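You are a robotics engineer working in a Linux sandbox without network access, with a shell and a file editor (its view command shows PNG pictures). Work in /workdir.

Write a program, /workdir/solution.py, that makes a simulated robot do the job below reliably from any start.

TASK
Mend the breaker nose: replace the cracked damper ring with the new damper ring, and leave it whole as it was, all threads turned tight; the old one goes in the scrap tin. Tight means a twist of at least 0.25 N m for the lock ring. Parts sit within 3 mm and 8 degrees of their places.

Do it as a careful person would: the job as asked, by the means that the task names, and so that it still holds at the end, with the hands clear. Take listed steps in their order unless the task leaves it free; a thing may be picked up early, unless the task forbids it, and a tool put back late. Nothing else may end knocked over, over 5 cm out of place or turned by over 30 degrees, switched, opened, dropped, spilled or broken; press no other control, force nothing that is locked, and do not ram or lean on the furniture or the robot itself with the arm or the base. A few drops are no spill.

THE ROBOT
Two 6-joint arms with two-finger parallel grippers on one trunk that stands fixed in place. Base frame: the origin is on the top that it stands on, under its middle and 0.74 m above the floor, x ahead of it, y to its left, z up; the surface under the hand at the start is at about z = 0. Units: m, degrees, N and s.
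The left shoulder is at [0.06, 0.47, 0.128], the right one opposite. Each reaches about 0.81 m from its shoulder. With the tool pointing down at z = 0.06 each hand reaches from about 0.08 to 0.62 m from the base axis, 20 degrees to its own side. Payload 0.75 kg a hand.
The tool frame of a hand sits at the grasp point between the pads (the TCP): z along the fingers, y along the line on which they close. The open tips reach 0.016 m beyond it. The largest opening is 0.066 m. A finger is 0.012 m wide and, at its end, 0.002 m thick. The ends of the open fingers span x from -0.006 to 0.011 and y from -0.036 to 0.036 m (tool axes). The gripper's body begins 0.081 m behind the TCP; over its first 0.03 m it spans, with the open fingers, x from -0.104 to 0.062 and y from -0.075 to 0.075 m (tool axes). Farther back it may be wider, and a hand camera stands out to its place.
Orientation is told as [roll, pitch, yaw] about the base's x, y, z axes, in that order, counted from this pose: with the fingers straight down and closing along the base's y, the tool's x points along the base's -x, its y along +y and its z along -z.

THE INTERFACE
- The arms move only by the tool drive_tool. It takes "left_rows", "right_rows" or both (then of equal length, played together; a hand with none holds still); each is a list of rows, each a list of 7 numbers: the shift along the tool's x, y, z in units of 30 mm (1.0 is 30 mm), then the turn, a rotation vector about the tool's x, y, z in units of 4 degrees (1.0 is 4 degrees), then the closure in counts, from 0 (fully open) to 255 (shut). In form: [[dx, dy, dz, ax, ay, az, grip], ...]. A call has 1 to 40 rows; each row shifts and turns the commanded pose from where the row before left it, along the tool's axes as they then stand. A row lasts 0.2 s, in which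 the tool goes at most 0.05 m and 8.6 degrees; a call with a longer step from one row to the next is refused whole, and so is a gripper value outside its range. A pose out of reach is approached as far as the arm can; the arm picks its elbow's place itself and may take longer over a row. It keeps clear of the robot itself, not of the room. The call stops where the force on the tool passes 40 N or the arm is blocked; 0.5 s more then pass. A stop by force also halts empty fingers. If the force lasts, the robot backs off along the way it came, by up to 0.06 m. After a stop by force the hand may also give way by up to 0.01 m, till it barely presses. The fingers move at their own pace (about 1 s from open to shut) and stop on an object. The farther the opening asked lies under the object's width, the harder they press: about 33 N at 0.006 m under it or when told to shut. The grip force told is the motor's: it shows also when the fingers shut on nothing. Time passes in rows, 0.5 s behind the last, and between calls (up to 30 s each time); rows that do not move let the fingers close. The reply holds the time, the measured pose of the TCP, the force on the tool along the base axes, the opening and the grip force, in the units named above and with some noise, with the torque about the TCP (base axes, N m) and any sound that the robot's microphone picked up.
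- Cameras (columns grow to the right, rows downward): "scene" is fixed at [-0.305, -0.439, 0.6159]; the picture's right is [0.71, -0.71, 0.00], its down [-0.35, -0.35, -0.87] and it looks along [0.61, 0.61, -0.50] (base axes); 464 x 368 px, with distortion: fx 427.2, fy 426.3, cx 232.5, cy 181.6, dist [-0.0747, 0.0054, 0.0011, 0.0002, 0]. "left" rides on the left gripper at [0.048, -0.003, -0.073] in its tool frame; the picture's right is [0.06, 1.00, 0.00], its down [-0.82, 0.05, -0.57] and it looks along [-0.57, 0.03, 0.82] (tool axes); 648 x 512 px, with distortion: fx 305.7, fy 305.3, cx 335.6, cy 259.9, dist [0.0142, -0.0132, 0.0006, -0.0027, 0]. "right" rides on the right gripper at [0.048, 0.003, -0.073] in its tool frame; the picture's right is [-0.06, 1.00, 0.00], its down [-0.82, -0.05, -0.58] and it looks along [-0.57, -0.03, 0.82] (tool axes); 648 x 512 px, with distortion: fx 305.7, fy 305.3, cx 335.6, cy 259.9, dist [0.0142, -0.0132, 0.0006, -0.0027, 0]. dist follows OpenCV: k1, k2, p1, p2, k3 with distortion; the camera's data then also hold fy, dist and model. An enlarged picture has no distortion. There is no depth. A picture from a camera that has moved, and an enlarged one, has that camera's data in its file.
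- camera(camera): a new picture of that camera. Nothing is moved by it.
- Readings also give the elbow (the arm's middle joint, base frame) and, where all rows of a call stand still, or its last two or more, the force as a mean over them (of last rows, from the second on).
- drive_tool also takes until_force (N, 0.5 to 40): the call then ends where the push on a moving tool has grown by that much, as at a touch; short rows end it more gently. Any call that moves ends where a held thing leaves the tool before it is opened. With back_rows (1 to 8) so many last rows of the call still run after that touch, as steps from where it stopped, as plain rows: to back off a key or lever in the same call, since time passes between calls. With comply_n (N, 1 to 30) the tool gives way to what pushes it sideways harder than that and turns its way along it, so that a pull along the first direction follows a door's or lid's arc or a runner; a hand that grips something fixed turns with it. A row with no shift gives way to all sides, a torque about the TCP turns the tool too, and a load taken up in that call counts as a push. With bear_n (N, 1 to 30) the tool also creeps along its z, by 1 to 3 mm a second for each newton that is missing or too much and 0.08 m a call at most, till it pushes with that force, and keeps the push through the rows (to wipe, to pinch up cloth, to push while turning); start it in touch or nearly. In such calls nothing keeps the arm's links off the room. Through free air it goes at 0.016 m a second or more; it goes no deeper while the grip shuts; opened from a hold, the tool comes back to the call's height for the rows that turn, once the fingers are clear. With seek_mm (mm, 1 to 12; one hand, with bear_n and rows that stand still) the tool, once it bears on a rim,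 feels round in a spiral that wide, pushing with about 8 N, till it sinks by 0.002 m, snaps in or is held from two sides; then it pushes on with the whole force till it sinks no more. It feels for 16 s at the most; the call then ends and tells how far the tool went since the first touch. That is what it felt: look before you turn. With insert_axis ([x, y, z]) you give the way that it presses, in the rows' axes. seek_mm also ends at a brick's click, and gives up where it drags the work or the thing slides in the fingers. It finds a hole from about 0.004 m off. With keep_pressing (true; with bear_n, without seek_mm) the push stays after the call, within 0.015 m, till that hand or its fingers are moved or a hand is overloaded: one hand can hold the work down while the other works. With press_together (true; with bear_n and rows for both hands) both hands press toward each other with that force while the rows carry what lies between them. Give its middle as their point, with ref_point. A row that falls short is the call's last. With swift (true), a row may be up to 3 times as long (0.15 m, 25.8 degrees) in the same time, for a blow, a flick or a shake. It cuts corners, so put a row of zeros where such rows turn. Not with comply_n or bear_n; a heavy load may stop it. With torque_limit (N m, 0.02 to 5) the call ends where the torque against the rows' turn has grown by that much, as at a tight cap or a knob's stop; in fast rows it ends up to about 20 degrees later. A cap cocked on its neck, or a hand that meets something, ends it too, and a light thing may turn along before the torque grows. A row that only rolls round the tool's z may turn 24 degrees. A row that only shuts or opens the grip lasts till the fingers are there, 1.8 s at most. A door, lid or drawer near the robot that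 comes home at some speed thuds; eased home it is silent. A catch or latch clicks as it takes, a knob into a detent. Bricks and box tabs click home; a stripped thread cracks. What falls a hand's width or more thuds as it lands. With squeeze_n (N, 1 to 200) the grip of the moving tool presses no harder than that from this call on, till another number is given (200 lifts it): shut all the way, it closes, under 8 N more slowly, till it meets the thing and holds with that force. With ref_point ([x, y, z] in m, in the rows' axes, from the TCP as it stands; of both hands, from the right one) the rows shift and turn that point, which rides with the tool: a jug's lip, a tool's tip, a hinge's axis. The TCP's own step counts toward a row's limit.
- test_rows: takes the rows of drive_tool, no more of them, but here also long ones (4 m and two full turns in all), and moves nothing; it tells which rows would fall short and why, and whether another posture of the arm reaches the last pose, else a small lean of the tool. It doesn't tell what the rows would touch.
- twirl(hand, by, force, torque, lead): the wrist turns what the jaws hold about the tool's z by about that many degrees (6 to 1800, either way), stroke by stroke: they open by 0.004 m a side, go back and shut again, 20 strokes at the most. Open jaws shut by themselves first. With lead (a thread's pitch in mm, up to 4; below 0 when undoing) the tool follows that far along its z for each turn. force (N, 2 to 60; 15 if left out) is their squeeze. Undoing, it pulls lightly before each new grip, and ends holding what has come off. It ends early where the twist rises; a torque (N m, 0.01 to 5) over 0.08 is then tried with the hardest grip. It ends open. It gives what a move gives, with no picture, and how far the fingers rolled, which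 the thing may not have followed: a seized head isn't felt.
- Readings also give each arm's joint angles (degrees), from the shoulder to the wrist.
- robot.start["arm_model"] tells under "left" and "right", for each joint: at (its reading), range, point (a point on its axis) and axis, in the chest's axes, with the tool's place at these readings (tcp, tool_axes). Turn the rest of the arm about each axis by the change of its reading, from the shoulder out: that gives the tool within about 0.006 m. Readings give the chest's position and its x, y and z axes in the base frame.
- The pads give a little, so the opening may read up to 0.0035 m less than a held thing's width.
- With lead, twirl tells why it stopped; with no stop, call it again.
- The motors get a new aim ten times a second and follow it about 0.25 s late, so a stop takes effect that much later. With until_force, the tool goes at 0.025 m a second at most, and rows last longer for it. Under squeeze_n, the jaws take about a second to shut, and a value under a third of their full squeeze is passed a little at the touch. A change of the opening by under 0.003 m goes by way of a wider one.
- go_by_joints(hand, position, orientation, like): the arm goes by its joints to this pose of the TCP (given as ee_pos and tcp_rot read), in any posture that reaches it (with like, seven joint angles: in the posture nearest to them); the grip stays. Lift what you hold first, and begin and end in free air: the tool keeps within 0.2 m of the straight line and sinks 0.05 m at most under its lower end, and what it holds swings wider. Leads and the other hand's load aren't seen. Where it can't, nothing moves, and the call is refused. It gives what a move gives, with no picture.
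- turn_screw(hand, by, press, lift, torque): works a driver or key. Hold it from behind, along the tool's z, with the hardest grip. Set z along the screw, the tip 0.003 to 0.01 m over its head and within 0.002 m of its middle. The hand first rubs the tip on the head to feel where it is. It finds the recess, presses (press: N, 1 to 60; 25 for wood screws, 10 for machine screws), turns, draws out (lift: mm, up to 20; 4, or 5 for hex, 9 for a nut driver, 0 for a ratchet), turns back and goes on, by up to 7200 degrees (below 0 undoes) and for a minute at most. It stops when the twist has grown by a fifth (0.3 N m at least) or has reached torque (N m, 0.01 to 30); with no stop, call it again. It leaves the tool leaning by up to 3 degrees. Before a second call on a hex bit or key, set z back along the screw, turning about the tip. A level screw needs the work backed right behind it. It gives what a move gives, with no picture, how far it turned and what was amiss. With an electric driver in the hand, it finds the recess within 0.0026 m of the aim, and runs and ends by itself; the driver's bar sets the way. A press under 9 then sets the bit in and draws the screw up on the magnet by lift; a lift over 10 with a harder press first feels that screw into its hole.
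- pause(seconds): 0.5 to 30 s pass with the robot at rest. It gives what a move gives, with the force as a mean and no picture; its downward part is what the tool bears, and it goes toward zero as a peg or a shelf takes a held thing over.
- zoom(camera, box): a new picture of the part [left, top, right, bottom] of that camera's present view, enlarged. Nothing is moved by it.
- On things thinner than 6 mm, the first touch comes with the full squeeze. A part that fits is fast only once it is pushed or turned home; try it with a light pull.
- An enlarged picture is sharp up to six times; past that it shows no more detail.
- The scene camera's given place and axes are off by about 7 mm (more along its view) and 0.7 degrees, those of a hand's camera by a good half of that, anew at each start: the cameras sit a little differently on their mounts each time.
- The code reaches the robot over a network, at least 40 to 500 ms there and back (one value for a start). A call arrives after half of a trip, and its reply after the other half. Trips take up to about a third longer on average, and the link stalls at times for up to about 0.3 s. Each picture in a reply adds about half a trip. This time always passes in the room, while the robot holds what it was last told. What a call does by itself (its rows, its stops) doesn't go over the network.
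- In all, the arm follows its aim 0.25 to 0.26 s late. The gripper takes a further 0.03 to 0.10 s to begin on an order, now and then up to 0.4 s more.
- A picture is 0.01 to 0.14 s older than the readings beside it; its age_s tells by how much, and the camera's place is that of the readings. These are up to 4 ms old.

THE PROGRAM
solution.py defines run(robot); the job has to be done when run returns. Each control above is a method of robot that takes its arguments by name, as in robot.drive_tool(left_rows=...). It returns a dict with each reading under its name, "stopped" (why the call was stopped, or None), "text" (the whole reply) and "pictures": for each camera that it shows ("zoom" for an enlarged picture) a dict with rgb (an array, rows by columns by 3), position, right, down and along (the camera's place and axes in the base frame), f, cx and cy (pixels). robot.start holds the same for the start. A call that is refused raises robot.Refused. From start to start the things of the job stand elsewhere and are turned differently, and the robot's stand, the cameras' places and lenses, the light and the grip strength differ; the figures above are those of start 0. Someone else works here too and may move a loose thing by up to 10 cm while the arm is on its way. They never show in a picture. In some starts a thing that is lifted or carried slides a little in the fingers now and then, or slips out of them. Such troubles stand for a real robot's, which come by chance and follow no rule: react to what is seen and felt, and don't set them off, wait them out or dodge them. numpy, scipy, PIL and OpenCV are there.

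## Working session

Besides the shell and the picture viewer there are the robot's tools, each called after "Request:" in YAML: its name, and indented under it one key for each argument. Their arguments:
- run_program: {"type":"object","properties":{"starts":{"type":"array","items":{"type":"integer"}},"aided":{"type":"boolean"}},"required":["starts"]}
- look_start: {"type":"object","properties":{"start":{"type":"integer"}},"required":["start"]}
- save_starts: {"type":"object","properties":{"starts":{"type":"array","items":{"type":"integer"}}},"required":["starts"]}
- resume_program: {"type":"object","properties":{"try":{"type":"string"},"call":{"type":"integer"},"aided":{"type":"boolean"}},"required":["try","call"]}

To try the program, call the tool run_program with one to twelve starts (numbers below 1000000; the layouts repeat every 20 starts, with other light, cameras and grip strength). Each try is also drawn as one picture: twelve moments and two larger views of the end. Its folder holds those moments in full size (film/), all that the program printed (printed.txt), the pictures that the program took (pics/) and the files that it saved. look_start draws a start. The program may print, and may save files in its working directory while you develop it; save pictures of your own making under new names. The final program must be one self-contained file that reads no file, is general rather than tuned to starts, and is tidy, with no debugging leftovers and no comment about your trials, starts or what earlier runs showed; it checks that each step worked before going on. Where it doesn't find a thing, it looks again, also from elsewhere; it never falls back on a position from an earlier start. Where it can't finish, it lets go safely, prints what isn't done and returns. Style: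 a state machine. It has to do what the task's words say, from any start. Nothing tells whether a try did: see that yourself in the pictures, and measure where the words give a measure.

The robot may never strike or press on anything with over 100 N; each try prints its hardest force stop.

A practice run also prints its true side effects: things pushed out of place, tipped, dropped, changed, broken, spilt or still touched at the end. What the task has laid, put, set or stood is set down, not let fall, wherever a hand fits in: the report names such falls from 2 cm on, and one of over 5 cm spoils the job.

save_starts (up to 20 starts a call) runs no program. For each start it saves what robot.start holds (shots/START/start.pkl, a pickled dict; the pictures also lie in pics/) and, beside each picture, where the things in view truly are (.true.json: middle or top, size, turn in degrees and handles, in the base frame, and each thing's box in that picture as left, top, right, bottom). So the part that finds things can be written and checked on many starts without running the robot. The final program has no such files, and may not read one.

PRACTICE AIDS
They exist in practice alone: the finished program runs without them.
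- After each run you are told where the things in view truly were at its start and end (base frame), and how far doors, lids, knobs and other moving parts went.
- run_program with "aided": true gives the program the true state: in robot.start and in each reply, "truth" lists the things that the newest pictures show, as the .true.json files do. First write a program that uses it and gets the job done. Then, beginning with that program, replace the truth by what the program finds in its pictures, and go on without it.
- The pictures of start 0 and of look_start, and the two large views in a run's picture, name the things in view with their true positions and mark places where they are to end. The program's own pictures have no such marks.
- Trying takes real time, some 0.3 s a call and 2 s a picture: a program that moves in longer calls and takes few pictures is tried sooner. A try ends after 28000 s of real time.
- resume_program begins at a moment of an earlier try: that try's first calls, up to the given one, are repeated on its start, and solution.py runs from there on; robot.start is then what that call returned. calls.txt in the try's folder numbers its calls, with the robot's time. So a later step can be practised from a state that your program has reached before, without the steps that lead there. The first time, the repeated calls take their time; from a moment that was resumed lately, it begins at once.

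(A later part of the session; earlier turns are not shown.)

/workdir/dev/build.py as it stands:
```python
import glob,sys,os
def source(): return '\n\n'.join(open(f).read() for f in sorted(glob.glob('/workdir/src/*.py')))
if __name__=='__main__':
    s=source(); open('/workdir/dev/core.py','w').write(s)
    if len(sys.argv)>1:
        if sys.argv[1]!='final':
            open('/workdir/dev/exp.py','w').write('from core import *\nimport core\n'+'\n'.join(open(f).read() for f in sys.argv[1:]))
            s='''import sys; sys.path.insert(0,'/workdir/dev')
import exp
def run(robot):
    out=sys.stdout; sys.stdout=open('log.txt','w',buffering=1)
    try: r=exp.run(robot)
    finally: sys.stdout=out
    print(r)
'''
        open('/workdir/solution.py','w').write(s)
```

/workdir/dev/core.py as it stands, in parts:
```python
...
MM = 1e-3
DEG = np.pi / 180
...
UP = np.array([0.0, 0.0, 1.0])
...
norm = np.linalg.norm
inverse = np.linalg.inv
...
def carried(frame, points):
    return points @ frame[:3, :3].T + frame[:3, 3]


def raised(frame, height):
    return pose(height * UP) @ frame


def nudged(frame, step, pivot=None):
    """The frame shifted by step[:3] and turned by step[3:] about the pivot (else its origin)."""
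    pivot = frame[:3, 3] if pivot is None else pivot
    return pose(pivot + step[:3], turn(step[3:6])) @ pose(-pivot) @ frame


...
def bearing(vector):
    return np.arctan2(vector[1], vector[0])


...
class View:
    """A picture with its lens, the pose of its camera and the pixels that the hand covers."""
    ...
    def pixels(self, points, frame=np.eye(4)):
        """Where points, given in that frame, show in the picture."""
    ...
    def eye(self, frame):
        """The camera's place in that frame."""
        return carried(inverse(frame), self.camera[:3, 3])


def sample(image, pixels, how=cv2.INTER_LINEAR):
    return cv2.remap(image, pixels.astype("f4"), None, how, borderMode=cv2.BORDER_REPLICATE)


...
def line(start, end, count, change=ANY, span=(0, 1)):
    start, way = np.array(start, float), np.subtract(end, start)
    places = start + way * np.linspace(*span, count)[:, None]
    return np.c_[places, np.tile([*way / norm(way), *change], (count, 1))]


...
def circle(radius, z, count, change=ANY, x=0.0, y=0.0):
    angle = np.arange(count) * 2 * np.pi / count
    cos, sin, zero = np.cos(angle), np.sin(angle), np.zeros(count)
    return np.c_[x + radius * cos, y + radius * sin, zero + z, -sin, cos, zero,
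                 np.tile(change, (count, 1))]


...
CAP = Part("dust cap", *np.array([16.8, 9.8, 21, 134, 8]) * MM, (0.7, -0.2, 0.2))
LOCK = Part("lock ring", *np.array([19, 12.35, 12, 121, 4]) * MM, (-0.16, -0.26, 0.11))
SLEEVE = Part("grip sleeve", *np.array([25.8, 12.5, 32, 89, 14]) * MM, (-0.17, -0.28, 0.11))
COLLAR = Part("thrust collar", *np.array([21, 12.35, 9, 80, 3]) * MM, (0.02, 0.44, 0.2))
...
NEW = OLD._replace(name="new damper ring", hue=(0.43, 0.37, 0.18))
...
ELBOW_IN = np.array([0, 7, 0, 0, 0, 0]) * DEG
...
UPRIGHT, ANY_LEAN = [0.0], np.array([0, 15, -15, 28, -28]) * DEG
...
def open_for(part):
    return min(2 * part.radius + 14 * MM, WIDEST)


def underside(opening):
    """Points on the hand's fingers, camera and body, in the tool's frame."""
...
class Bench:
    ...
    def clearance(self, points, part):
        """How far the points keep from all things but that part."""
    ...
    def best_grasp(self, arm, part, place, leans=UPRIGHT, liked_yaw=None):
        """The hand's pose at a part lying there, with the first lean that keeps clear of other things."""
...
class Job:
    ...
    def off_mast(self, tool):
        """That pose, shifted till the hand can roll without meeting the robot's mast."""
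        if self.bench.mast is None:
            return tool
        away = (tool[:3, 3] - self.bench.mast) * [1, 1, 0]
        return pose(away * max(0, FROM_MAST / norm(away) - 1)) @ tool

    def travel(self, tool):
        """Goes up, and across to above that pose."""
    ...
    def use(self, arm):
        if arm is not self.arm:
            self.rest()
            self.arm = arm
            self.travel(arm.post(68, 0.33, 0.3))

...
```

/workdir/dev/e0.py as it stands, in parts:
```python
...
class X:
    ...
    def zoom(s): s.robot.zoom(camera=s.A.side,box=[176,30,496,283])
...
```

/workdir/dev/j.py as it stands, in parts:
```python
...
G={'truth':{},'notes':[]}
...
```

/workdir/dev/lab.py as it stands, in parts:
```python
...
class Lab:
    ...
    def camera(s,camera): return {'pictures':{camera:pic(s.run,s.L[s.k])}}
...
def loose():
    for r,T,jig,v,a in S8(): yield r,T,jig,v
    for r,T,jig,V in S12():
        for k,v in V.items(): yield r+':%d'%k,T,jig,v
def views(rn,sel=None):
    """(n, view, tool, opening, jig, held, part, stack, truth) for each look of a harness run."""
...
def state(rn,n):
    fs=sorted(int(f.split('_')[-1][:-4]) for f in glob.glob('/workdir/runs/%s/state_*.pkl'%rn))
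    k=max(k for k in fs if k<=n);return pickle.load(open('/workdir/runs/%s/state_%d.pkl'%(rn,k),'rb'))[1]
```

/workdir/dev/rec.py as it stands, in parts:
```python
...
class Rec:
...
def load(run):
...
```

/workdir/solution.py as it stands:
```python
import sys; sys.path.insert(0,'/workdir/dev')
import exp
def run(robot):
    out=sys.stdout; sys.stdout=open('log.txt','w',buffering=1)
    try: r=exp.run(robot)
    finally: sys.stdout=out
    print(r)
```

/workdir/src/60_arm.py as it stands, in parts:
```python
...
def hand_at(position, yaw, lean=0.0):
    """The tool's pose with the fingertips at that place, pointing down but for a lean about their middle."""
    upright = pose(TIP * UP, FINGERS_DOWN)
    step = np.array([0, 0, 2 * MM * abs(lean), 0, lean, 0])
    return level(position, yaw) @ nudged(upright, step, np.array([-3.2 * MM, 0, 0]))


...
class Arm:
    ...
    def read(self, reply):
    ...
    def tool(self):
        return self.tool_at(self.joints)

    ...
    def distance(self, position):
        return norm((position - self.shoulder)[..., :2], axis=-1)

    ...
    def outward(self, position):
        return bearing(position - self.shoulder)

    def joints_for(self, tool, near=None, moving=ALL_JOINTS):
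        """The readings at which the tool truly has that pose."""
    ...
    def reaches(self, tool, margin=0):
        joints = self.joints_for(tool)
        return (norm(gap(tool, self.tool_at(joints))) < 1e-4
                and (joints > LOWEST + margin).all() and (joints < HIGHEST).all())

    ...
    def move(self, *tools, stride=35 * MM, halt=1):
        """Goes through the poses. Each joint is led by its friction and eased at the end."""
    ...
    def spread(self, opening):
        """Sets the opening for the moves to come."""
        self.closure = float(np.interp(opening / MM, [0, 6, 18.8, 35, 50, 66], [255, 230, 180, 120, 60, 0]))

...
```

View /workdir/dev/m1.png

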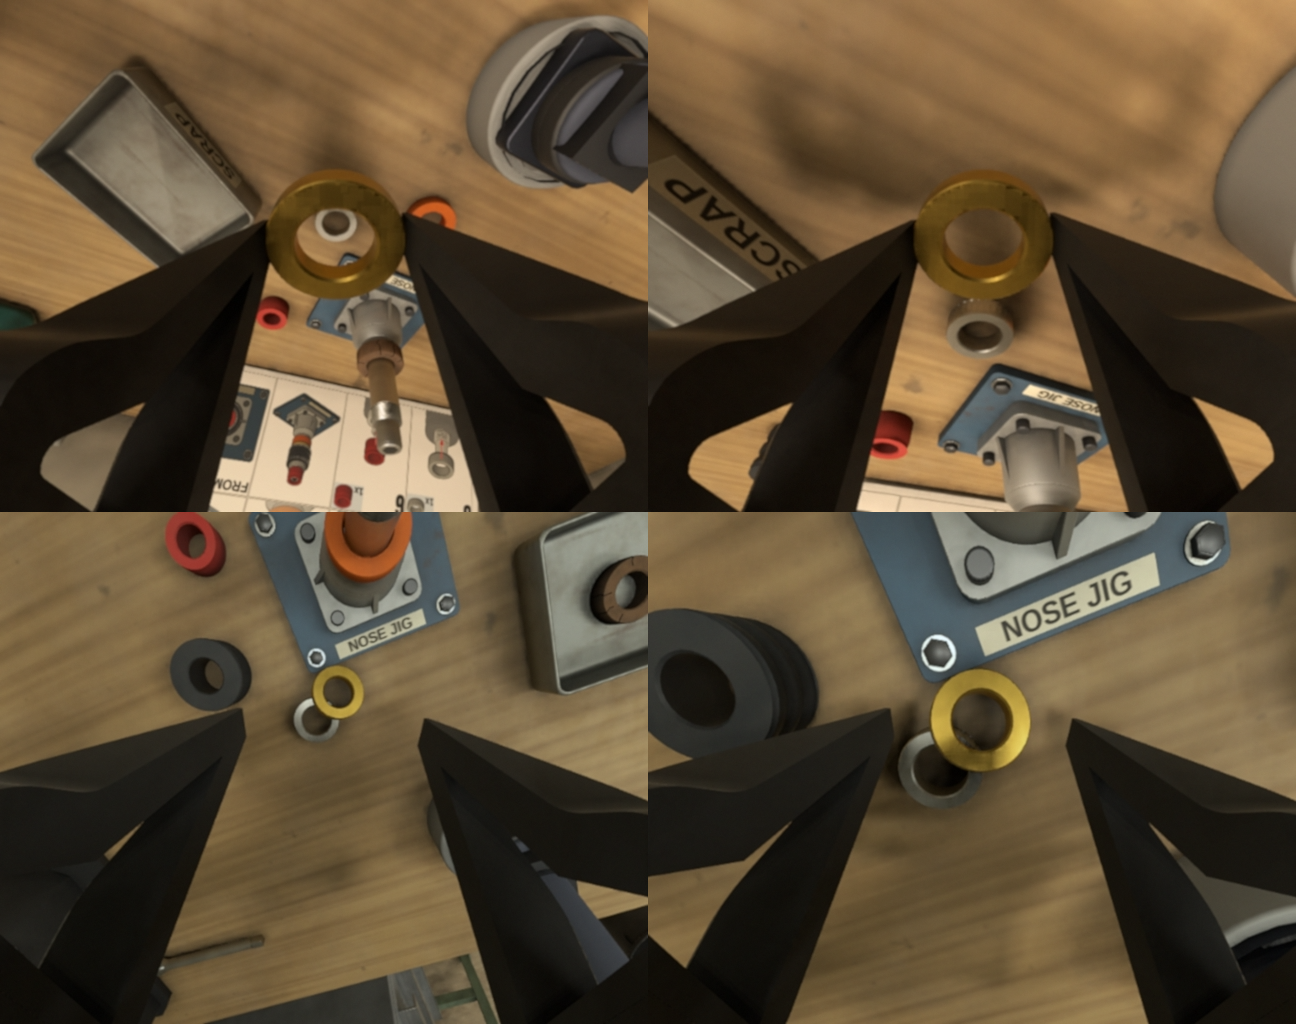

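View /workdir/runs/026_start158/film.png

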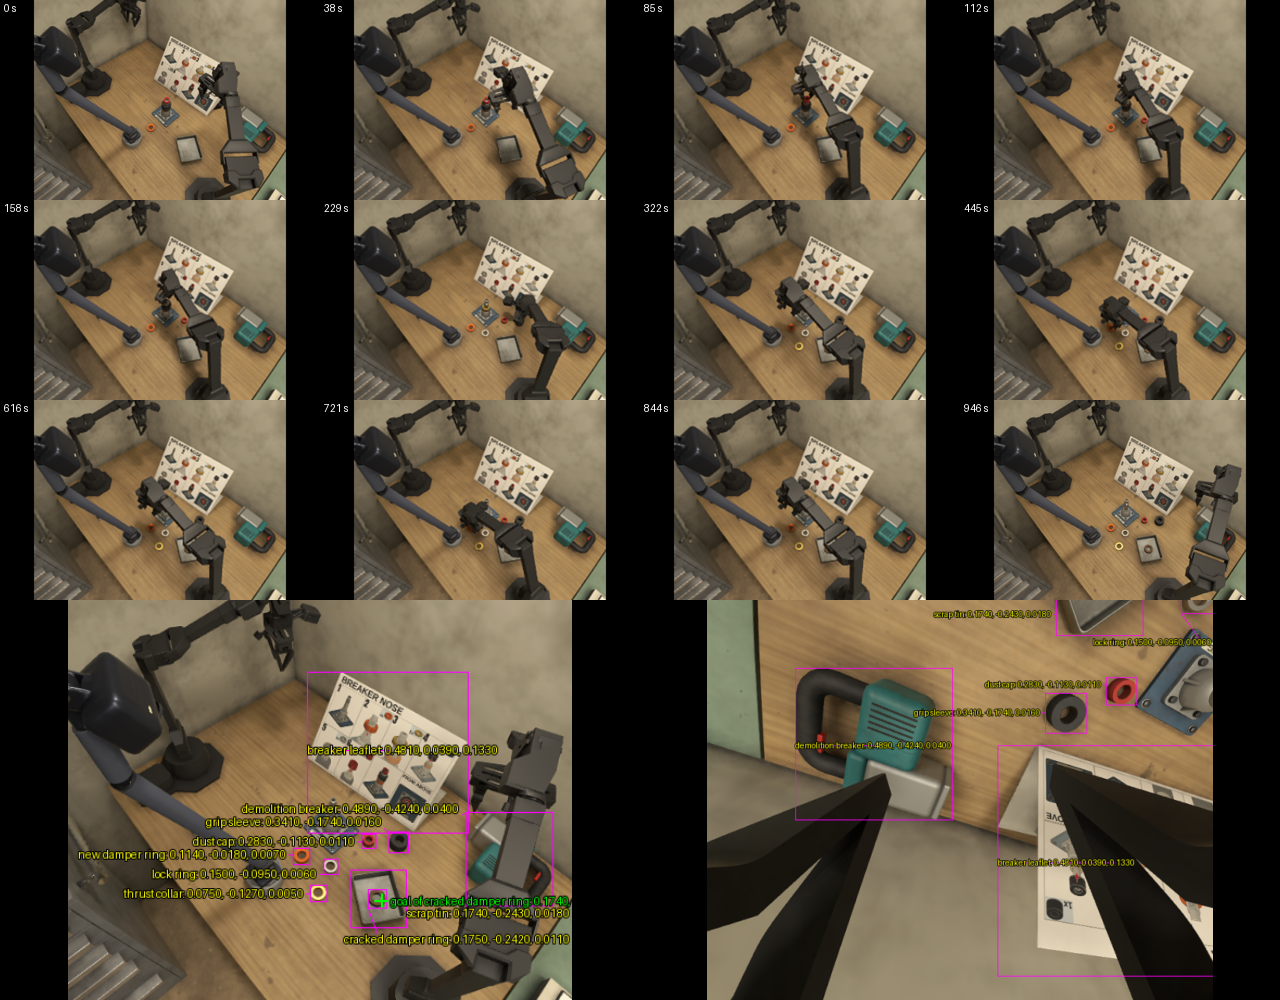

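```bash
cd /workdir/dev; cat > t30.py <<'E'
from lab import *
j=state('026_start158',148);b=j.bench;a=j.arm
print(b.nose/MM,b.mast/MM,{k.name:v/MM for k,v in b.loose.items()})
g=b.best_grasp(a,NEW,b.loose[NEW],ANY_LEAN);print(g.room/MM,g.lean,bearing(-g.tool[:,0])/DEG,a.outward(b.loose[NEW])/DEG)
for z in(100,134,152):print('spindle in tool',z,carried(inverse(g.tool),b.nose+z*MM*UP)/MM)
print('mast in tool',carried(inverse(g.tool),b.mast+.1*UP)/MM)
sh=underside(open_for(NEW))
for arm in j.arms:
  o=arm.outward(b.loose[NEW])
  for yaw in o+np.arange(-150,151,10)*DEG:
    t=hand_at(b.loose[NEW]+NEW.pinch*UP,yaw);print(arm.side,round(yaw/DEG),round(b.clearance(carried(t,sh),NEW)/MM,1),carried(inverse(t),b.nose)[:2]/MM,arm.reaches(t))
ims=[v.rgb for n,v,*_ in views('026_start158',[150,152])]
cv2.imwrite('m1.png',np.hstack(ims)[...,::-1])
E
python3 t30.py; ls ../runs/026_start158/film
```

```text
[234.9 -12.4  -0. ] [0.4 0.3 0.3] {'new damper ring': array([113.7, -17.4,  -0.5]), 'dust cap': array([ 280.7, -115.4,   -0. ]), 'lock ring': array([147.1, -94.8,  -0.4]), 'grip sleeve': array([ 338.3, -178.1,   -0. ]), 'thrust collar': array([  71.9, -125. ,   -0.9]), 'cracked damper ring': array([ 169.8, -241.9,    3.5])}
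4.454142713035323 0.0 1.6482915170556856 81.64829151705568
spindle in tool 100 [-121.3    1.5  -80.5]
spindle in tool 134 [-121.3    1.5 -114.5]
spindle in tool 152 [-121.3    1.5 -132.5]
mast in tool [112.8  21.  -80.8]
left -235 -10.8 [  64.8 -102.6] True
left -225 -19.9 [ 81.6 -89.8] True
left -215 -19.4 [ 95.9 -74.2] True
left -205 -12.4 [107.4 -56.4] True
left -195 -8.2 [115.5 -36.9] True
left -185 -7.5 [120.2 -16.3] True
left -175 -10.7 [121.2   4.8] True
left -165 -16.1 [118.5  25.8] True
left -155 -21.8 [112.2  46. ] True
left -145 -15.5 [102.6  64.8] True
left -135 -3.5 [89.8 81.6] True
left -125 -3.5 [74.2 95.9] True
left -115 -3.5 [ 56.4 107.4] True
left -105 -0.8 [ 36.9 115.5] True
left -95 -0.5 [ 16.3 120.2] True
left -85 -3.3 [ -4.8 121.2] True
left -75 -3.5 [-25.8 118.5] True
left -65 -3.5 [-46.  112.2] True
left -55 -3.5 [-64.8 102.6] True
left -45 -3.5 [-81.6  89.8] True
left -35 -12.2 [-95.9  74.2] True
left -25 -8.6 [-107.4   56.4] True
left -15 -1.4 [-115.5   36.9] True
left -5 3.6 [-120.2   16.3] True
left 5 3.8 [-121.2   -4.8] True
left 15 1.6 [-118.5  -25.8] True
left 25 -4.4 [-112.2  -46. ] True
left 35 -10.3 [-102.6  -64.8] True
left 45 -6.2 [-89.8 -81.6] True
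left 55 -3.5 [-74.2 -95.9] True
left 65 -3.5 [ -56.4 -107.4] True
right -68 -3.5 [-40.  114.5] True
right -58 -3.5 [-59.3 105.8] True
right -48 -3.5 [-76.8  93.9] True
right -38 -7.4 [-91.9  79.1] True
right -28 -10.2 [-104.3   62. ] True
right -18 -3.5 [-113.4   42.9] True
right -8 2.4 [-119.2   22.6] True
right 2 4.5 [-121.3    1.5] True
right 12 2.7 [-119.7  -19.5] True
right 22 -3.2 [-114.5  -40. ] True
right 32 -11.2 [-105.8  -59.3] True
right 42 -10.2 [-93.9 -76.8] True
right 52 -3.5 [-79.1 -91.9] True
right 62 -3.5 [ -62.  -104.3] True
right 72 -1.7 [ -42.9 -113.4] True
right 82 -0.3 [ -22.6 -119.2] True
right 92 -2.0 [  -1.5 -121.3] True
right 102 -3.5 [  19.5 -119.7] True
right 112 -3.5 [  40.  -114.5] True
right 122 -6.2 [  59.3 -105.8] True
right 132 -19.0 [ 76.8 -93.9] True
right 142 -21.7 [ 91.9 -79.1] True
right 152 -13.7 [104.3 -62. ] True
right 162 -9.3 [113.4 -42.9] True
right 172 -7.2 [119.2 -22.6] True
right 182 -9.4 [121.3  -1.5] True
right 192 -14.5 [119.7  19.5] True
right 202 -20.9 [114.5  40. ] True
right 212 -19.3 [105.8  59.3] True
right 222 -5.6 [93.9 76.8] True
right 232 -3.5 [79.1 91.9] True
00_0s.png
01_38s.png
02_85s.png
03_112s.png
04_158s.png
05_229s.png
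06_322s.png
07_445s.png
08_616s.png
09_721s.png
10_844s.png
11_946s.png
```

```bash
cd /workdir/dev; cat > t31.py <<'E'
from lab import *
j=state('026_start157',179);b=j.bench;a=j.arm
g=b.best_grasp(a,COLLAR,b.loose[COLLAR],ANY_LEAN);print(g.room/MM,g.lean/DEG,bearing(-g.tool[:,0])/DEG,a.outward(b.loose[COLLAR])/DEG,a.bias[:6]/DEG)
for t in (g.tool,raised(g.tool,.17),raised(j.off_mast(g.tool),.17)): print(t[:3,3]/MM,a.joints_for(t)/DEG,a.reaches(t,ELBOW_IN),a.distance(t[:3,3]))
E
python3 t31.py; cat rec.py | head -40
cat > x_hand.py <<'E'

def run(robot):
    raw=robot;robot=G['robot']=Rec(robot)
    n,job,state,G['truth'],G['nose']=pickle.load(open('/workdir/runs/026_start158/state_30.pkl','rb'));robot.n=n;job.robot=robot
    for a in job.arms:a.robot=robot
    G['job']=job;G['views']=open('views.pkl','wb')
    a=job.arm;sc=View(raw.camera(camera='scene')['pictures']['scene']);out=[]
    tips=np.array([.25,-.17,.27]);a.spread(.058)
    for roll in range(-150,151,30):
        job.travel(hand_at(tips,a.outward(tips)+roll*DEG))
        c=sc.pixels(a.tips+.1*UP);box=[int(c[0]-100),max(0,int(c[1]-80)),int(c[0]+100),max(0,int(c[1]-80))+160]
        p=raw.zoom(camera='scene',box=box)['pictures']['zoom'];out.append((a.tool,p))
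    pickle.dump(out,open('hand.pkl','wb'))
E
cd ..; python3 dev/build.py dev/j.py dev/x_hand.py
```

```text
8.77743736764928 -28.0 97.79515715095145 87.79515715095145 [-2.2  0.5 -0.1 -2.1  0.1  2.1]
[ 49.9 -61.9  20.1] [ 86.8   7.1 130.1  24.4  16.2 -35.3] True 0.3928689999299843
[ 49.9 -61.9 190.1] [ 86.8 -10.  112.7  10.1  49.9 -18.9] False 0.3928689999299843
[  97.7 -126.4  190.1] [ 74.3 -20.3 122.3  16.8  52.9 -34.1] False 0.3342333954345527
"""Development only: records every call and reply."""
import pickle, time, numpy as np
class Rec:
    def __init__(s, robot):
        s._r=robot; s.start=robot.start; s.Refused=robot.Refused; s.n=0
        s._f=open('log.pkl','wb'); s._put('start',{},robot.start,0)
    def _put(s,name,kw,r,dt):
        d=dict(r); d['pictures']={c:{k:v for k,v in p.items() if k!='rgb'} for c,p in r.get('pictures',{}).items()}
        pickle.dump((s.n,name,kw,d,dt),s._f); s._f.flush(); s.last=r
    def __getattr__(s,name):
        f=getattr(s._r,name)
        def g(**kw):
            t=time.time(); s.n+=1
            try: r=f(**kw)
            except s.Refused as e:
                s._put(name,kw,{'refused':str(e),'text':'REFUSED '+str(e)},time.time()-t); raise
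            s._put(name,kw,r,time.time()-t); return r
        return g
def load(run):
    import glob,os
    if not os.path.isdir(str(run)): run=glob.glob(f'/workdir/runs/{int(run):03d}_*')[0]
    out=[]
    with open(run+'/log.pkl','rb') as f:
        while True:
            try: out.append(pickle.load(f))
            except EOFError: break
    fs=sorted((f for f in glob.glob(run+'/pics/*.png') if not os.path.basename(f).startswith('000_')),key=lambda f:int(os.path.basename(f).split('_')[0]))
    es=[p for e in out[1:] for p in e[3]['pictures'].values()]
    for p,f in zip(es,fs[len(fs)-len(es):] if len(fs)>len(es)+1 else fs): p['file']=f
    for c,p in out[0][3]['pictures'].items(): p['file']=f'{run}/pics/000_{c}.png'
    return run,out
def pic(run,entry,cam=None):
    import cv2
    n,name,kw,r,dt=entry
    cam=cam or list(r['pictures'])[0]
    p=dict(r['pictures'][cam]); p['rgb']=cv2.imread(p['file'])[:,:,::-1].copy(); return p
```

Request:
resume_program:
  try: "026_start158"
  call: 30

```text
start 158: the program ran to its end; ended at 95 s after 23 calls; force stops 0; side effects: none; picture: runs/027_start158/film.png
truly, at the start (base frame, m): new damper ring middle [0.114, -0.018, 0.007], turned 36.0 degrees; grip sleeve middle [0.235, -0.01, 0.105], turned -90.0 degrees; lock ring middle [0.235, -0.01, 0.127], turned -90.0 degrees; dust cap middle [0.235, -0.01, 0.145], turned -90.0 degrees; cracked damper ring middle [0.235, -0.01, 0.073], turned -90.0 degrees; scrap tin top [0.174, -0.243, 0.004], turned -123.0 degrees; scrap tin middle [0.174, -0.243, 0.018], turned -123.0 degrees; breaker leaflet middle [0.481, 0.039, 0.133], turned -85.0 degrees; demolition breaker middle [0.489, -0.424, 0.04], turned -90.0 degrees
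truly, at the end (base frame, m): new damper ring middle [0.114, -0.018, 0.007], turned 36.0 degrees; grip sleeve middle [0.235, -0.01, 0.105], turned -90.0 degrees; lock ring middle [0.235, -0.01, 0.127], turned -90.0 degrees; dust cap middle [0.235, -0.01, 0.145], turned -90.0 degrees; cracked damper ring middle [0.235, -0.01, 0.073], turned -90.0 degrees; scrap tin top [0.174, -0.243, 0.004], turned -123.0 degrees; scrap tin middle [0.174, -0.243, 0.018], turned -123.0 degrees; breaker leaflet middle [0.481, 0.039, 0.133], turned -85.0 degrees; demolition breaker middle [0.489, -0.424, 0.04], turned -90.0 degrees
None
```

```bash
cd /workdir/dev; cat > t32.py <<'E'
from lab import *
D=pickle.load(open('../runs/027_start158/hand.pkl','rb'));ims=[]
for T,p in D:
    v=View(p);im=(255*(v.rgb/255.)**.5).astype('u1')
    for q in v.pixels(np.array([(0,0,16),(0,0,-81),(0,0,-150),(-104,0,-81),(-104,0,-111)])*MM,T): cv2.circle(im,tuple(q.round().astype(int).tolist()),3,(255,0,0),-1)
    ims.append(cv2.resize(im,(450,360)))
ims.append(ims[0]*0);print(v.size)
cv2.imwrite('m1.png',np.vstack([np.hstack(ims[i:i+4]) for i in(0,4,8)])[...,::-1])
E
python3 t32.py
```

```text
[464 374]
```

View /workdir/dev/m1.png

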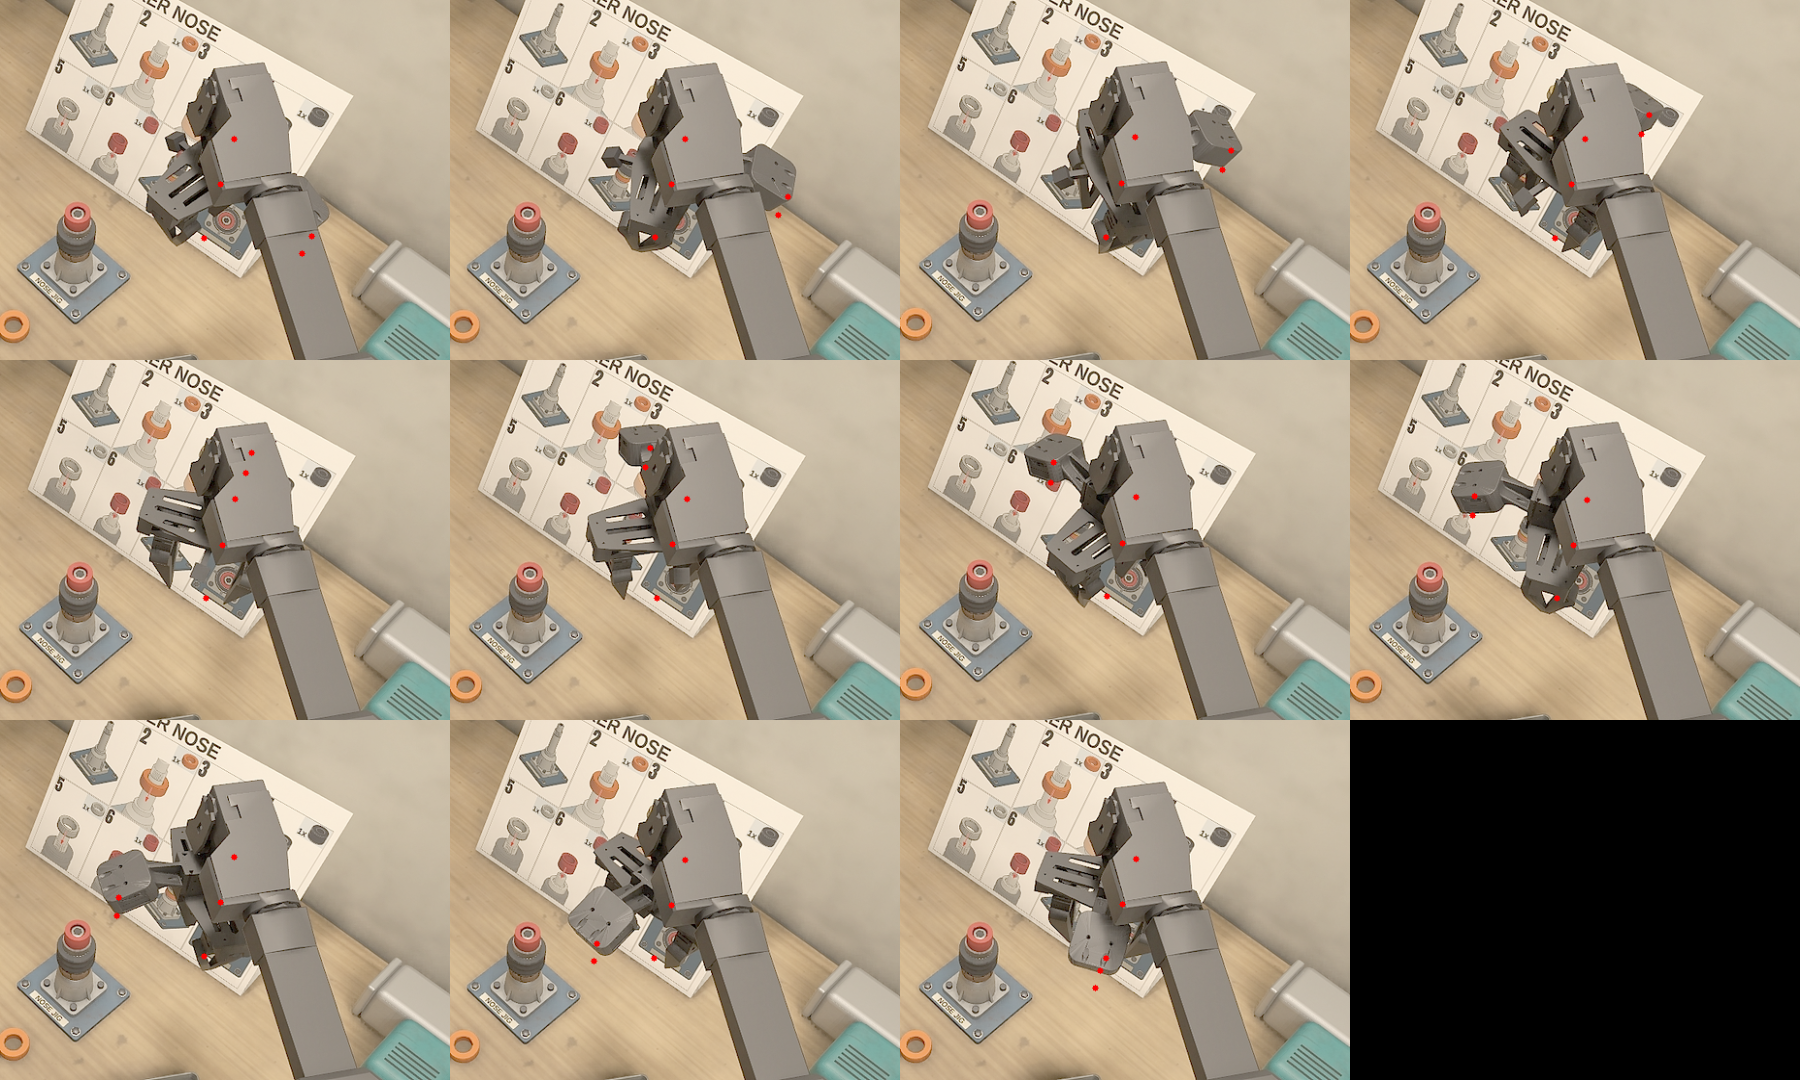

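```bash
cd /workdir/dev; python3 - <<'E'
s=open('x_hand.py').read()
s=s.replace("a=job.arm;sc","job.use(job.arms[0]);a=job.arm;sc").replace("[.25,-.17,.27]","[.29,.12,.27]")
s=s.replace("job.travel(hand_at(tips,a.outward(tips)+roll*DEG))","""ray=tips+.1*UP-sc.camera[:3,3];ray/=norm(ray);ax=np.cross(UP,ray);ax/=norm(ax)
        a.move(nudged(hand_at(tips,bearing(ray)-np.pi/2+roll*DEG),np.r_[0,0,0,ax*np.arcsin(-ray[2])],tips))""").replace("range(-150,151,30)","range(-150,121,30)")
s=s.replace("c[0]-100","c[0]-75").replace("c[0]+100","c[0]+75").replace("c[1]-80","c[1]-60").replace("+160]","+120]")
open('x_hand.py','w').write(s)
E
cd ..; python3 dev/build.py dev/j.py dev/x_hand.py
```

```text
(no output)
```

Request:
resume_program:
  try: "026_start158"
  call: 30

```text
start 158: the program ran to its end; ended at 102 s after 24 calls; force stops 0; side effects: none; picture: runs/028_start158/film.png
truly, at the start (base frame, m): new damper ring middle [0.114, -0.018, 0.007], turned 36.0 degrees; grip sleeve middle [0.235, -0.01, 0.105], turned -90.0 degrees; lock ring middle [0.235, -0.01, 0.127], turned -90.0 degrees; dust cap middle [0.235, -0.01, 0.145], turned -90.0 degrees; cracked damper ring middle [0.235, -0.01, 0.073], turned -90.0 degrees; scrap tin top [0.174, -0.243, 0.004], turned -123.0 degrees; scrap tin middle [0.174, -0.243, 0.018], turned -123.0 degrees; breaker leaflet middle [0.481, 0.039, 0.133], turned -85.0 degrees; demolition breaker middle [0.489, -0.424, 0.04], turned -90.0 degrees
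truly, at the end (base frame, m): new damper ring middle [0.114, -0.018, 0.007], turned 36.0 degrees; thrust collar middle [0.235, -0.01, 0.084], turned -90.0 degrees; grip sleeve middle [0.235, -0.01, 0.105], turned -90.0 degrees; lock ring middle [0.235, -0.01, 0.127], turned -90.0 degrees; dust cap middle [0.235, -0.01, 0.145], turned -90.0 degrees; cracked damper ring middle [0.235, -0.01, 0.073], turned -90.0 degrees; scrap tin top [0.174, -0.243, 0.004], turned -123.0 degrees; breaker leaflet middle [0.481, 0.039, 0.133], turned -85.0 degrees; demolition breaker middle [0.489, -0.424, 0.04], turned -90.0 degrees; scrap tin middle [0.174, -0.243, 0.018], turned -123.0 degrees
None
```

```bash
cd /workdir/dev; cat > t32.py <<'E'
from lab import *
D=pickle.load(open('../runs/028_start158/hand.pkl','rb'));ims=[]
for T,p in D:
    v=View(p);e=v.eye(T);print(e/MM)
    if min(abs(e[:2]))>.15: continue
    ax=0 if abs(e[1])>abs(e[0]) else 1
    g=np.zeros((520,600,3));g[...,2]=np.linspace(-230,30,520)[:,None]*MM;g[...,ax]=np.linspace(-150,150,600)[None]*MM
    im=(255*(sample(v.rgb,v.pixels(g,T))/255.)**.5).astype('u1')
    for k in range(-140,141,20): cv2.line(im,((k+150)*2,0),((k+150)*2,519),(255,0,0) if k%100==0 else (0,120,255),1);cv2.putText(im,str(k),((k+150)*2,10),0,.35,(0,0,0))
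    for k in range(-220,21,20): cv2.line(im,(0,(k+230)*2),(599,(k+230)*2),(255,0,0) if k%100==0 else (0,120,255),1);cv2.putText(im,str(k),(0,(k+230)*2),0,.35,(0,0,0))
    ims.append(im)
cv2.imwrite('m1.png',np.hstack(ims)[...,::-1])
E
python3 t32.py
```

```text
[-492.9  848.4  -71.5]
[-851.2  487.2  -69.4]
[-980.7   -5.2  -68.2]
[-846.3 -495.5  -70.4]
[-489.7 -849.3  -68. ]
[   6.  -980.5  -69.4]
[ 493.2 -847.8  -68.3]
[ 849.4 -489.1  -66.8]
[981.4   7.6 -70.8]
[846.9 495.7 -69.7]
```

View /workdir/dev/m1.png

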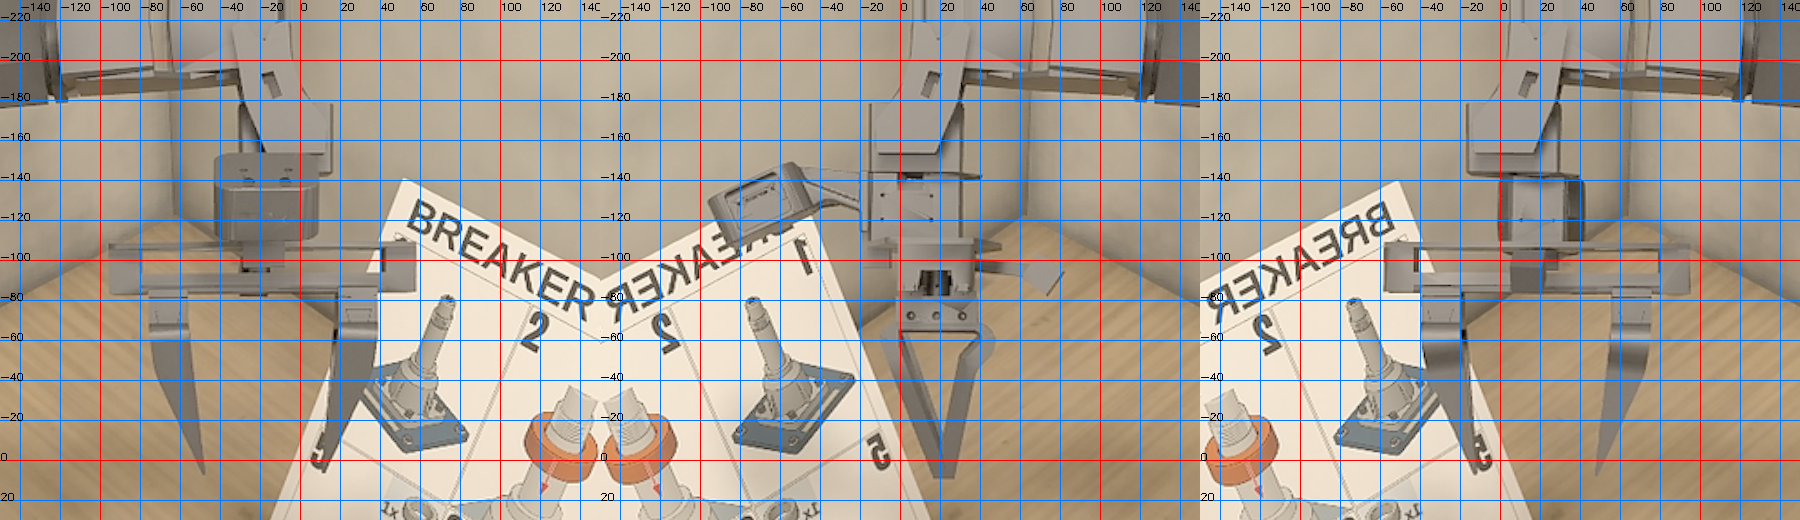

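```bash
cd /workdir; grep -h '^!! .* k[0-9]' runs/021_*/log.txt | sort | cut -c4-80 | tr -s ' ' | paste - - | head -40; grep -h 'INJECT' runs/023_*/log.txt | cut -c1-100; echo; for d in runs/01[5-9]_* runs/02[0236]_*; do [ -f $d/log.txt ] && awk -v d=$d '/^==/{s=$3" "$4} /^[0-9]+ [lr] .*left the tool/{f=1;n=0;print d,s,substr($0,1,60)} f&&/   T /&&n<1{print "      ",$0;n++;f=0}' $d/log.txt; done | tr -s ' '
```

```text
cap k0 [ 0. 0. 135.] r 0 tilt 0	cap k0 [ 0. 0. 135.] r 0 tilt 0
cap k0 [ 1. 1. 140.] r 1 tilt 12	cap k0 [ -3. 4. 137.] r 5 tilt 26
cap k1 [ 0. 0. 135.] r 0 tilt 0	cap k1 [-280. 197. -6.] r 342 tilt 90
cap k2 [ -4. -3. 139.] r 5 tilt 26	cap k3 [ 4. 1. 138.] r 4 tilt 22
lock k0 [ 0. 0. 125.] r 0 tilt 0	
!! INJECT cap at [-88. -70. 175.] -> [-89. -67. 0.] 0
!! INJECT lock at [ 83. -91. 144.] -> [ 75. -96. 0.] 0
!! INJECT collar at [ 28. -56. 168.] -> [ 37. -183. 0.] 0
!! INJECT old at [ 0. 2. 152.] -> [ 0. 0. 66.] 0
!! INJECT cap at [-89. -68. 177.] -> [-97. -67. 0.] 0
!! INJECT lock at [ 30. -113. 144.] -> [ 24. -114. 0.] 0
!! INJECT sleeve at [-25. 1. 158.] -> [-201. 0. 0.] 180
!! INJECT old at [-20. -63. 173.] -> [-65. -95. 0.] 0
!! INJECT cap at [ 1. -84. 173.] -> [108. -41. 0.] 180
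!! INJECT sleeve at [-63. -58. 173.] -> [-305. -211. 0.] 0
!! INJECT collar at [ 1. 2. 151.] -> [ 1. 1. 120.] 17
!! INJECT old at [ 1. 2. 145.] -> [ 0. 0. 66.] 0
!! INJECT lock at [-89. -80. 172.] -> [-85. -82. 0.] 0
!! INJECT collar at [ 0. 0. 170.] -> [ 0. 0. 80.] 0
!! INJECT collar at [ 0. 0. 171.] -> [ 0. 0. 80.] 0
!! INJECT collar at [-19. 19. 178.] -> [-23. 116. 0.] 180
!! INJECT lock at [-60. -61. 179.] -> [-63. -60. -3.] 24
!! INJECT cap at [-109. 25. 174.] -> [-119. 61. -5.] 90
!! INJECT sleeve at [-83. 13. 170.] -> [-84. 14. 0.] 0
!! INJECT collar at [-176. -74. 181.] -> [-174. -76. 0.] 0
!! INJECT collar at [-178. -75. 180.] -> [-175. -76. 0.] 0
!! INJECT sleeve at [-115. 20. 168.] -> [-225. 112. 0.] 180
!! INJECT cap at [-88. -80. 173.] -> [-96. -84. 0.] 0
!! INJECT lock at [ 42. -40. 171.] -> [ 98. -75. 0.] 180
!! INJECT collar at [-63. -65. 170.] -> [-75. -64. -1.] 12
!! INJECT old at [ 5. -29. 171.] -> [ 7. -86. 0.] 0

runs/015_start21 TAKE_OFF old 141 r draw_off/glide/move 16 [ -0.3 2.6 140.8] [-0.2 -0. ]
 T old [ 0. 0. 66.] tilt 0 yaw -88.0
runs/017_start26 SLIDE_ON lock 294 r draw_off/glide/move 12 [ -1.5 -0. 148.3] [-0.5 -1.1]
 T lock [ 1. -1. 141.] tilt 0 yaw 28.0
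runs/017_start36 SLIDE_ON collar 215 l slide_on/travel/move 13 [-76.4 143.2 52. ] [ 0.3 -0.4
 T collar [-77. 144. 49.] tilt 0 yaw -84.0
runs/017_start38 PICK_UP lock 227 r pick_up/glide/move 8 [-90.6 -82. 53.7] [0.3 0.9] j6 
 T lock [-87. -83. 0.] tilt 0 yaw 171.0
runs/020_start125 TAKE_OFF collar 117 l draw_off/glide/move 12 [ 0.9 -2.8 176. ] [-0.2 0.4]
 T collar [ -1. 0. 122.] tilt 18 yaw -85.0
runs/022_start142 PUT_DOWN collar 129 l travel/move/slipping_drive 17 [-155.6 122.7 174.6] [
 T collar [-155. 105. 0.] tilt 0 yaw -64.0
runs/022_start142 SLIDE_ON lock 286 l travel/move/slipping_drive 20 [-84. 83.5 189.5] [ 0.
 T lock [ 55. 173. -4.] tilt 66 yaw -48.0
runs/022_start150 PUT_DOWN collar 126 r travel/move/slipping_drive 9 [-167. -60.7 179.7] [0
 T collar [-125. -54. 0.] tilt 180 yaw -145.0
runs/023_start149 PICK_UP lock 239 r glide/move/slipping_drive 8 [-86.1 -79.5 49.2] [0.3 0
 T lock [-84. -82. 44.] tilt 0 yaw -73.0
runs/023_start153 SLIDE_ON lock 299 r travel/move/slipping_drive 19 [ -72.8 -134.9 188.3] [
 T lock [ -46. -100. 0.] tilt 0 yaw 102.0
runs/026_start162 PUT_DOWN collar 124 l over_free_spot/travel/move 15 [-83. 69.3 176.4] [ 0.
runs/026_start164 TAKE_OFF lock 84 r take_off/glide/move 7 [ 0.7 1.3 141.5] [ 0.1 -0.3] j
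```

```bash
cd /workdir/dev; cat > t29.py <<'E'
from lab import *
import os
rows={}
for rn in sorted(glob.glob('../runs/023_*'))+['../runs/022_start150']:
    if 'tilt 180' not in open(rn+'/log.txt').read(): continue
    got={}
    for n,v,tool,op,jig,held,part,stack,T in views(os.path.basename(rn)):
        if part is None or held is None or part.name not in T: continue
        fl=T[part.name]['tilt']>150
        c=v.pixels(part.height*.7*UP,tool@held).round().astype(int);r=110
        got.setdefault(part.name,{})[fl]=cv2.resize(v.rgb[max(0,c[1]-r):c[1]+r,c[0]-r:c[0]+r],(280,280))
    for k,g in got.items():
        if len(g)==2: rows[rn[-3:]+k]=np.vstack([g[False],g[True]]);print(rn,k)
cv2.imwrite('m1.png',(255*(np.hstack(list(rows.values()))/255.)**.7).astype('u1')[...,::-1])
E
python3 t29.py; cd ..; grep -l "INJECT cap.* 180" runs/023_*/log.txt | xargs grep -c "snap"; grep -l "INJECT cap.* 180" runs/023_*/log.txt | xargs grep "T cap" | tail -2
```

```text
0
   T cap [108. -41.   0.] tilt 180 yaw -174.0
!! INJECT cap at [ 1. -84. 173.] -> [108. -41. 0.] 180Traceback (most recent call last):
  File "/workdir/dev/t29.py", line 14, in <module>
    cv2.imwrite('m1.png',(255*(np.hstack(list(rows.values()))/255.)**.7).astype('u1')[...,::-1])
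                               ~~~~~~~~~^^^^^^^^^^^^^^^^^^^^^
    return _nx.concatenate(arrs, 1, dtype=dtype, casting=casting)
           ~~~~~~~~~~~~~~~^^^^^^^^^^^^^^^^^^^^^^^^^^^^^^^^^^^^^^^
ValueError: need at least one array to concatenate
```

View /workdir/dev/m1.png

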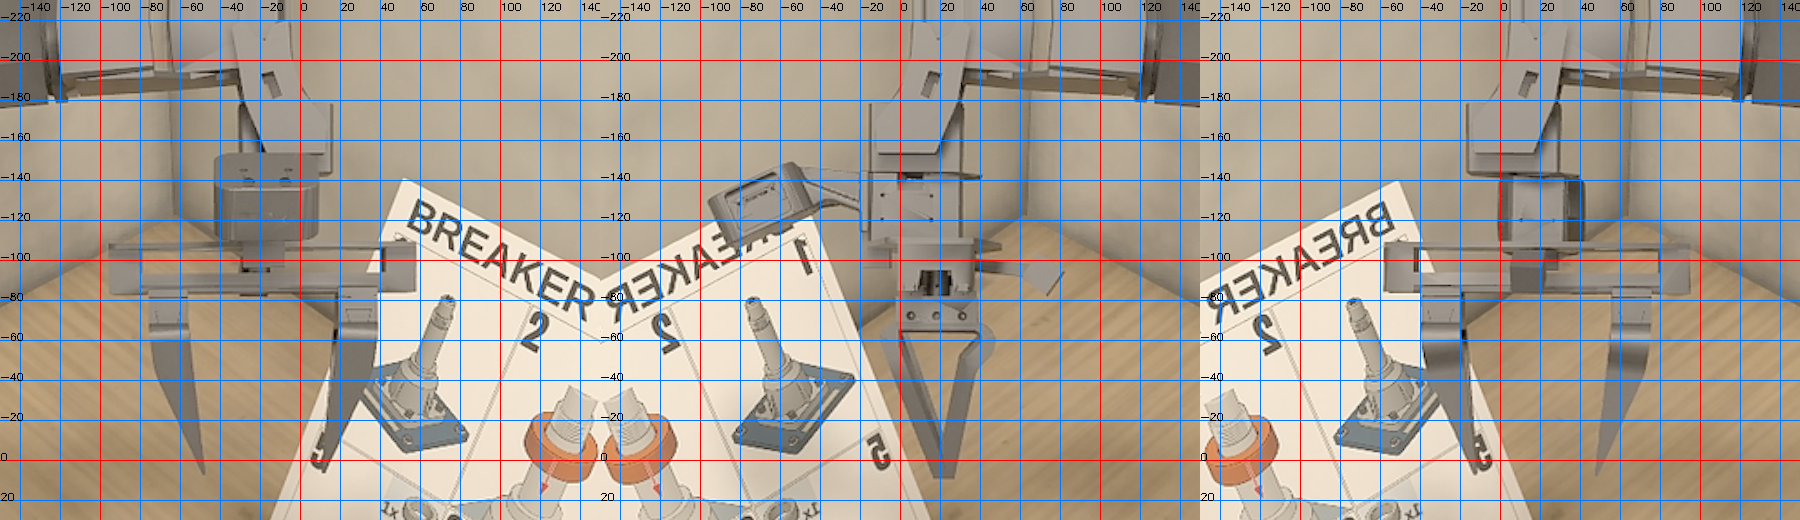

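```bash
cd /workdir/dev; grep -l "tilt 180" ../runs/02[23]_*/log.txt | while read f; do echo $f; grep -E "T (cap|lock|sleeve|collar|new).*tilt 1[5-8][0-9]" $f | awk '{print $2}' | sort | uniq -c | tr '\n' ' '; echo; done; python3 - <<'E'
from lab import *
for n,v,tool,op,jig,held,part,stack,T in views('022_start150'):
    if part==COLLAR: print(n,held is None,T.get(part.name,{}).get('tilt'))
E
```

```text
../runs/022_start150/log.txt
     27 collar 
../runs/023_start146/log.txt
     17 sleeve 
../runs/023_start148/log.txt
      1 cap 
../runs/023_start149/log.txt
      9 collar 
../runs/023_start153/log.txt
      9 sleeve 
../runs/023_start155/log.txt
     30 lock 
119 True 0
130 True 180
132 True 180
203 True 180
205 True 180
212 False 180
214 False 179
219 True 180
221 True 180
223 True 180
231 False 178
233 False 179
238 True 180
240 True 180
242 True 180
250 False 179
252 False 179
257 True 180
259 True 180
261 True 180
267 False 179
277 True 180
```

```bash
cd /workdir/dev; cat > t29.py <<'E'
from lab import *
got={}
for rn in ['022_start150','023_start146','023_start149','023_start153','023_start155','023_start148']:
    for n,v,tool,op,jig,held,part,stack,T in views(rn):
        if part not in(COLLAR,SLEEVE,LOCK,CAP) or held is None or part.name not in T: continue
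        c=v.pixels(part.height*.7*UP,tool@held).round().astype(int);r=120
        got.setdefault(part.name,{})[T[part.name]['tilt']>150]=cv2.resize(v.rgb[max(0,c[1]-r):c[1]+r,c[0]-r:c[0]+r],(320,320))
rows=[np.vstack([g[False],g.get(True,0*g[False])]) for g in got.values()]
cv2.imwrite('m1.png',(255*(np.hstack(rows)/255.)**.6).astype('u1')[...,::-1])
E
python3 t29.py && echo ok; cd ..; grep "!!" runs/022_start150/log.txt | cut -c1-120;  grep "!!" runs/023_start148/log.txt | cut -c1-120 | head -5
```

```text
ok
!! INJECT cap at [ -0.  -0. 166.]
!! cap TAKE_OFF: the right arm was stopped: slip
!! heard: thud
!! collar e held thing left the tool; the commanded pose is now the measured one
!! INJECT new at [-15. 140.  92.]
!! new PUT_DOWN: the left arm was stopped: slip
!! INJECT collar at [-177.  -61.   60.]
!! collar SLIDE_ON: the right arm was stopped: slip
!! INJECT collar at [-175.  -61.   62.]
!! collar SLIDE_ON: the right arm was stopped: slip
!! INJECT lock at [ -35. -116.   51.]
!! lock PICK_UP: the right arm was stopped: slip
!! heard: thud, thud
!! INJECT cap at [ 1. -84. 173.] -> [108. -41. 0.] 180
!! cap PUT_DOWN: the right arm was stopped: slip
!! heard: thud
!! INJECT sleeve at [-63. -58. 173.] -> [-305. -211. 0.] 0
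```

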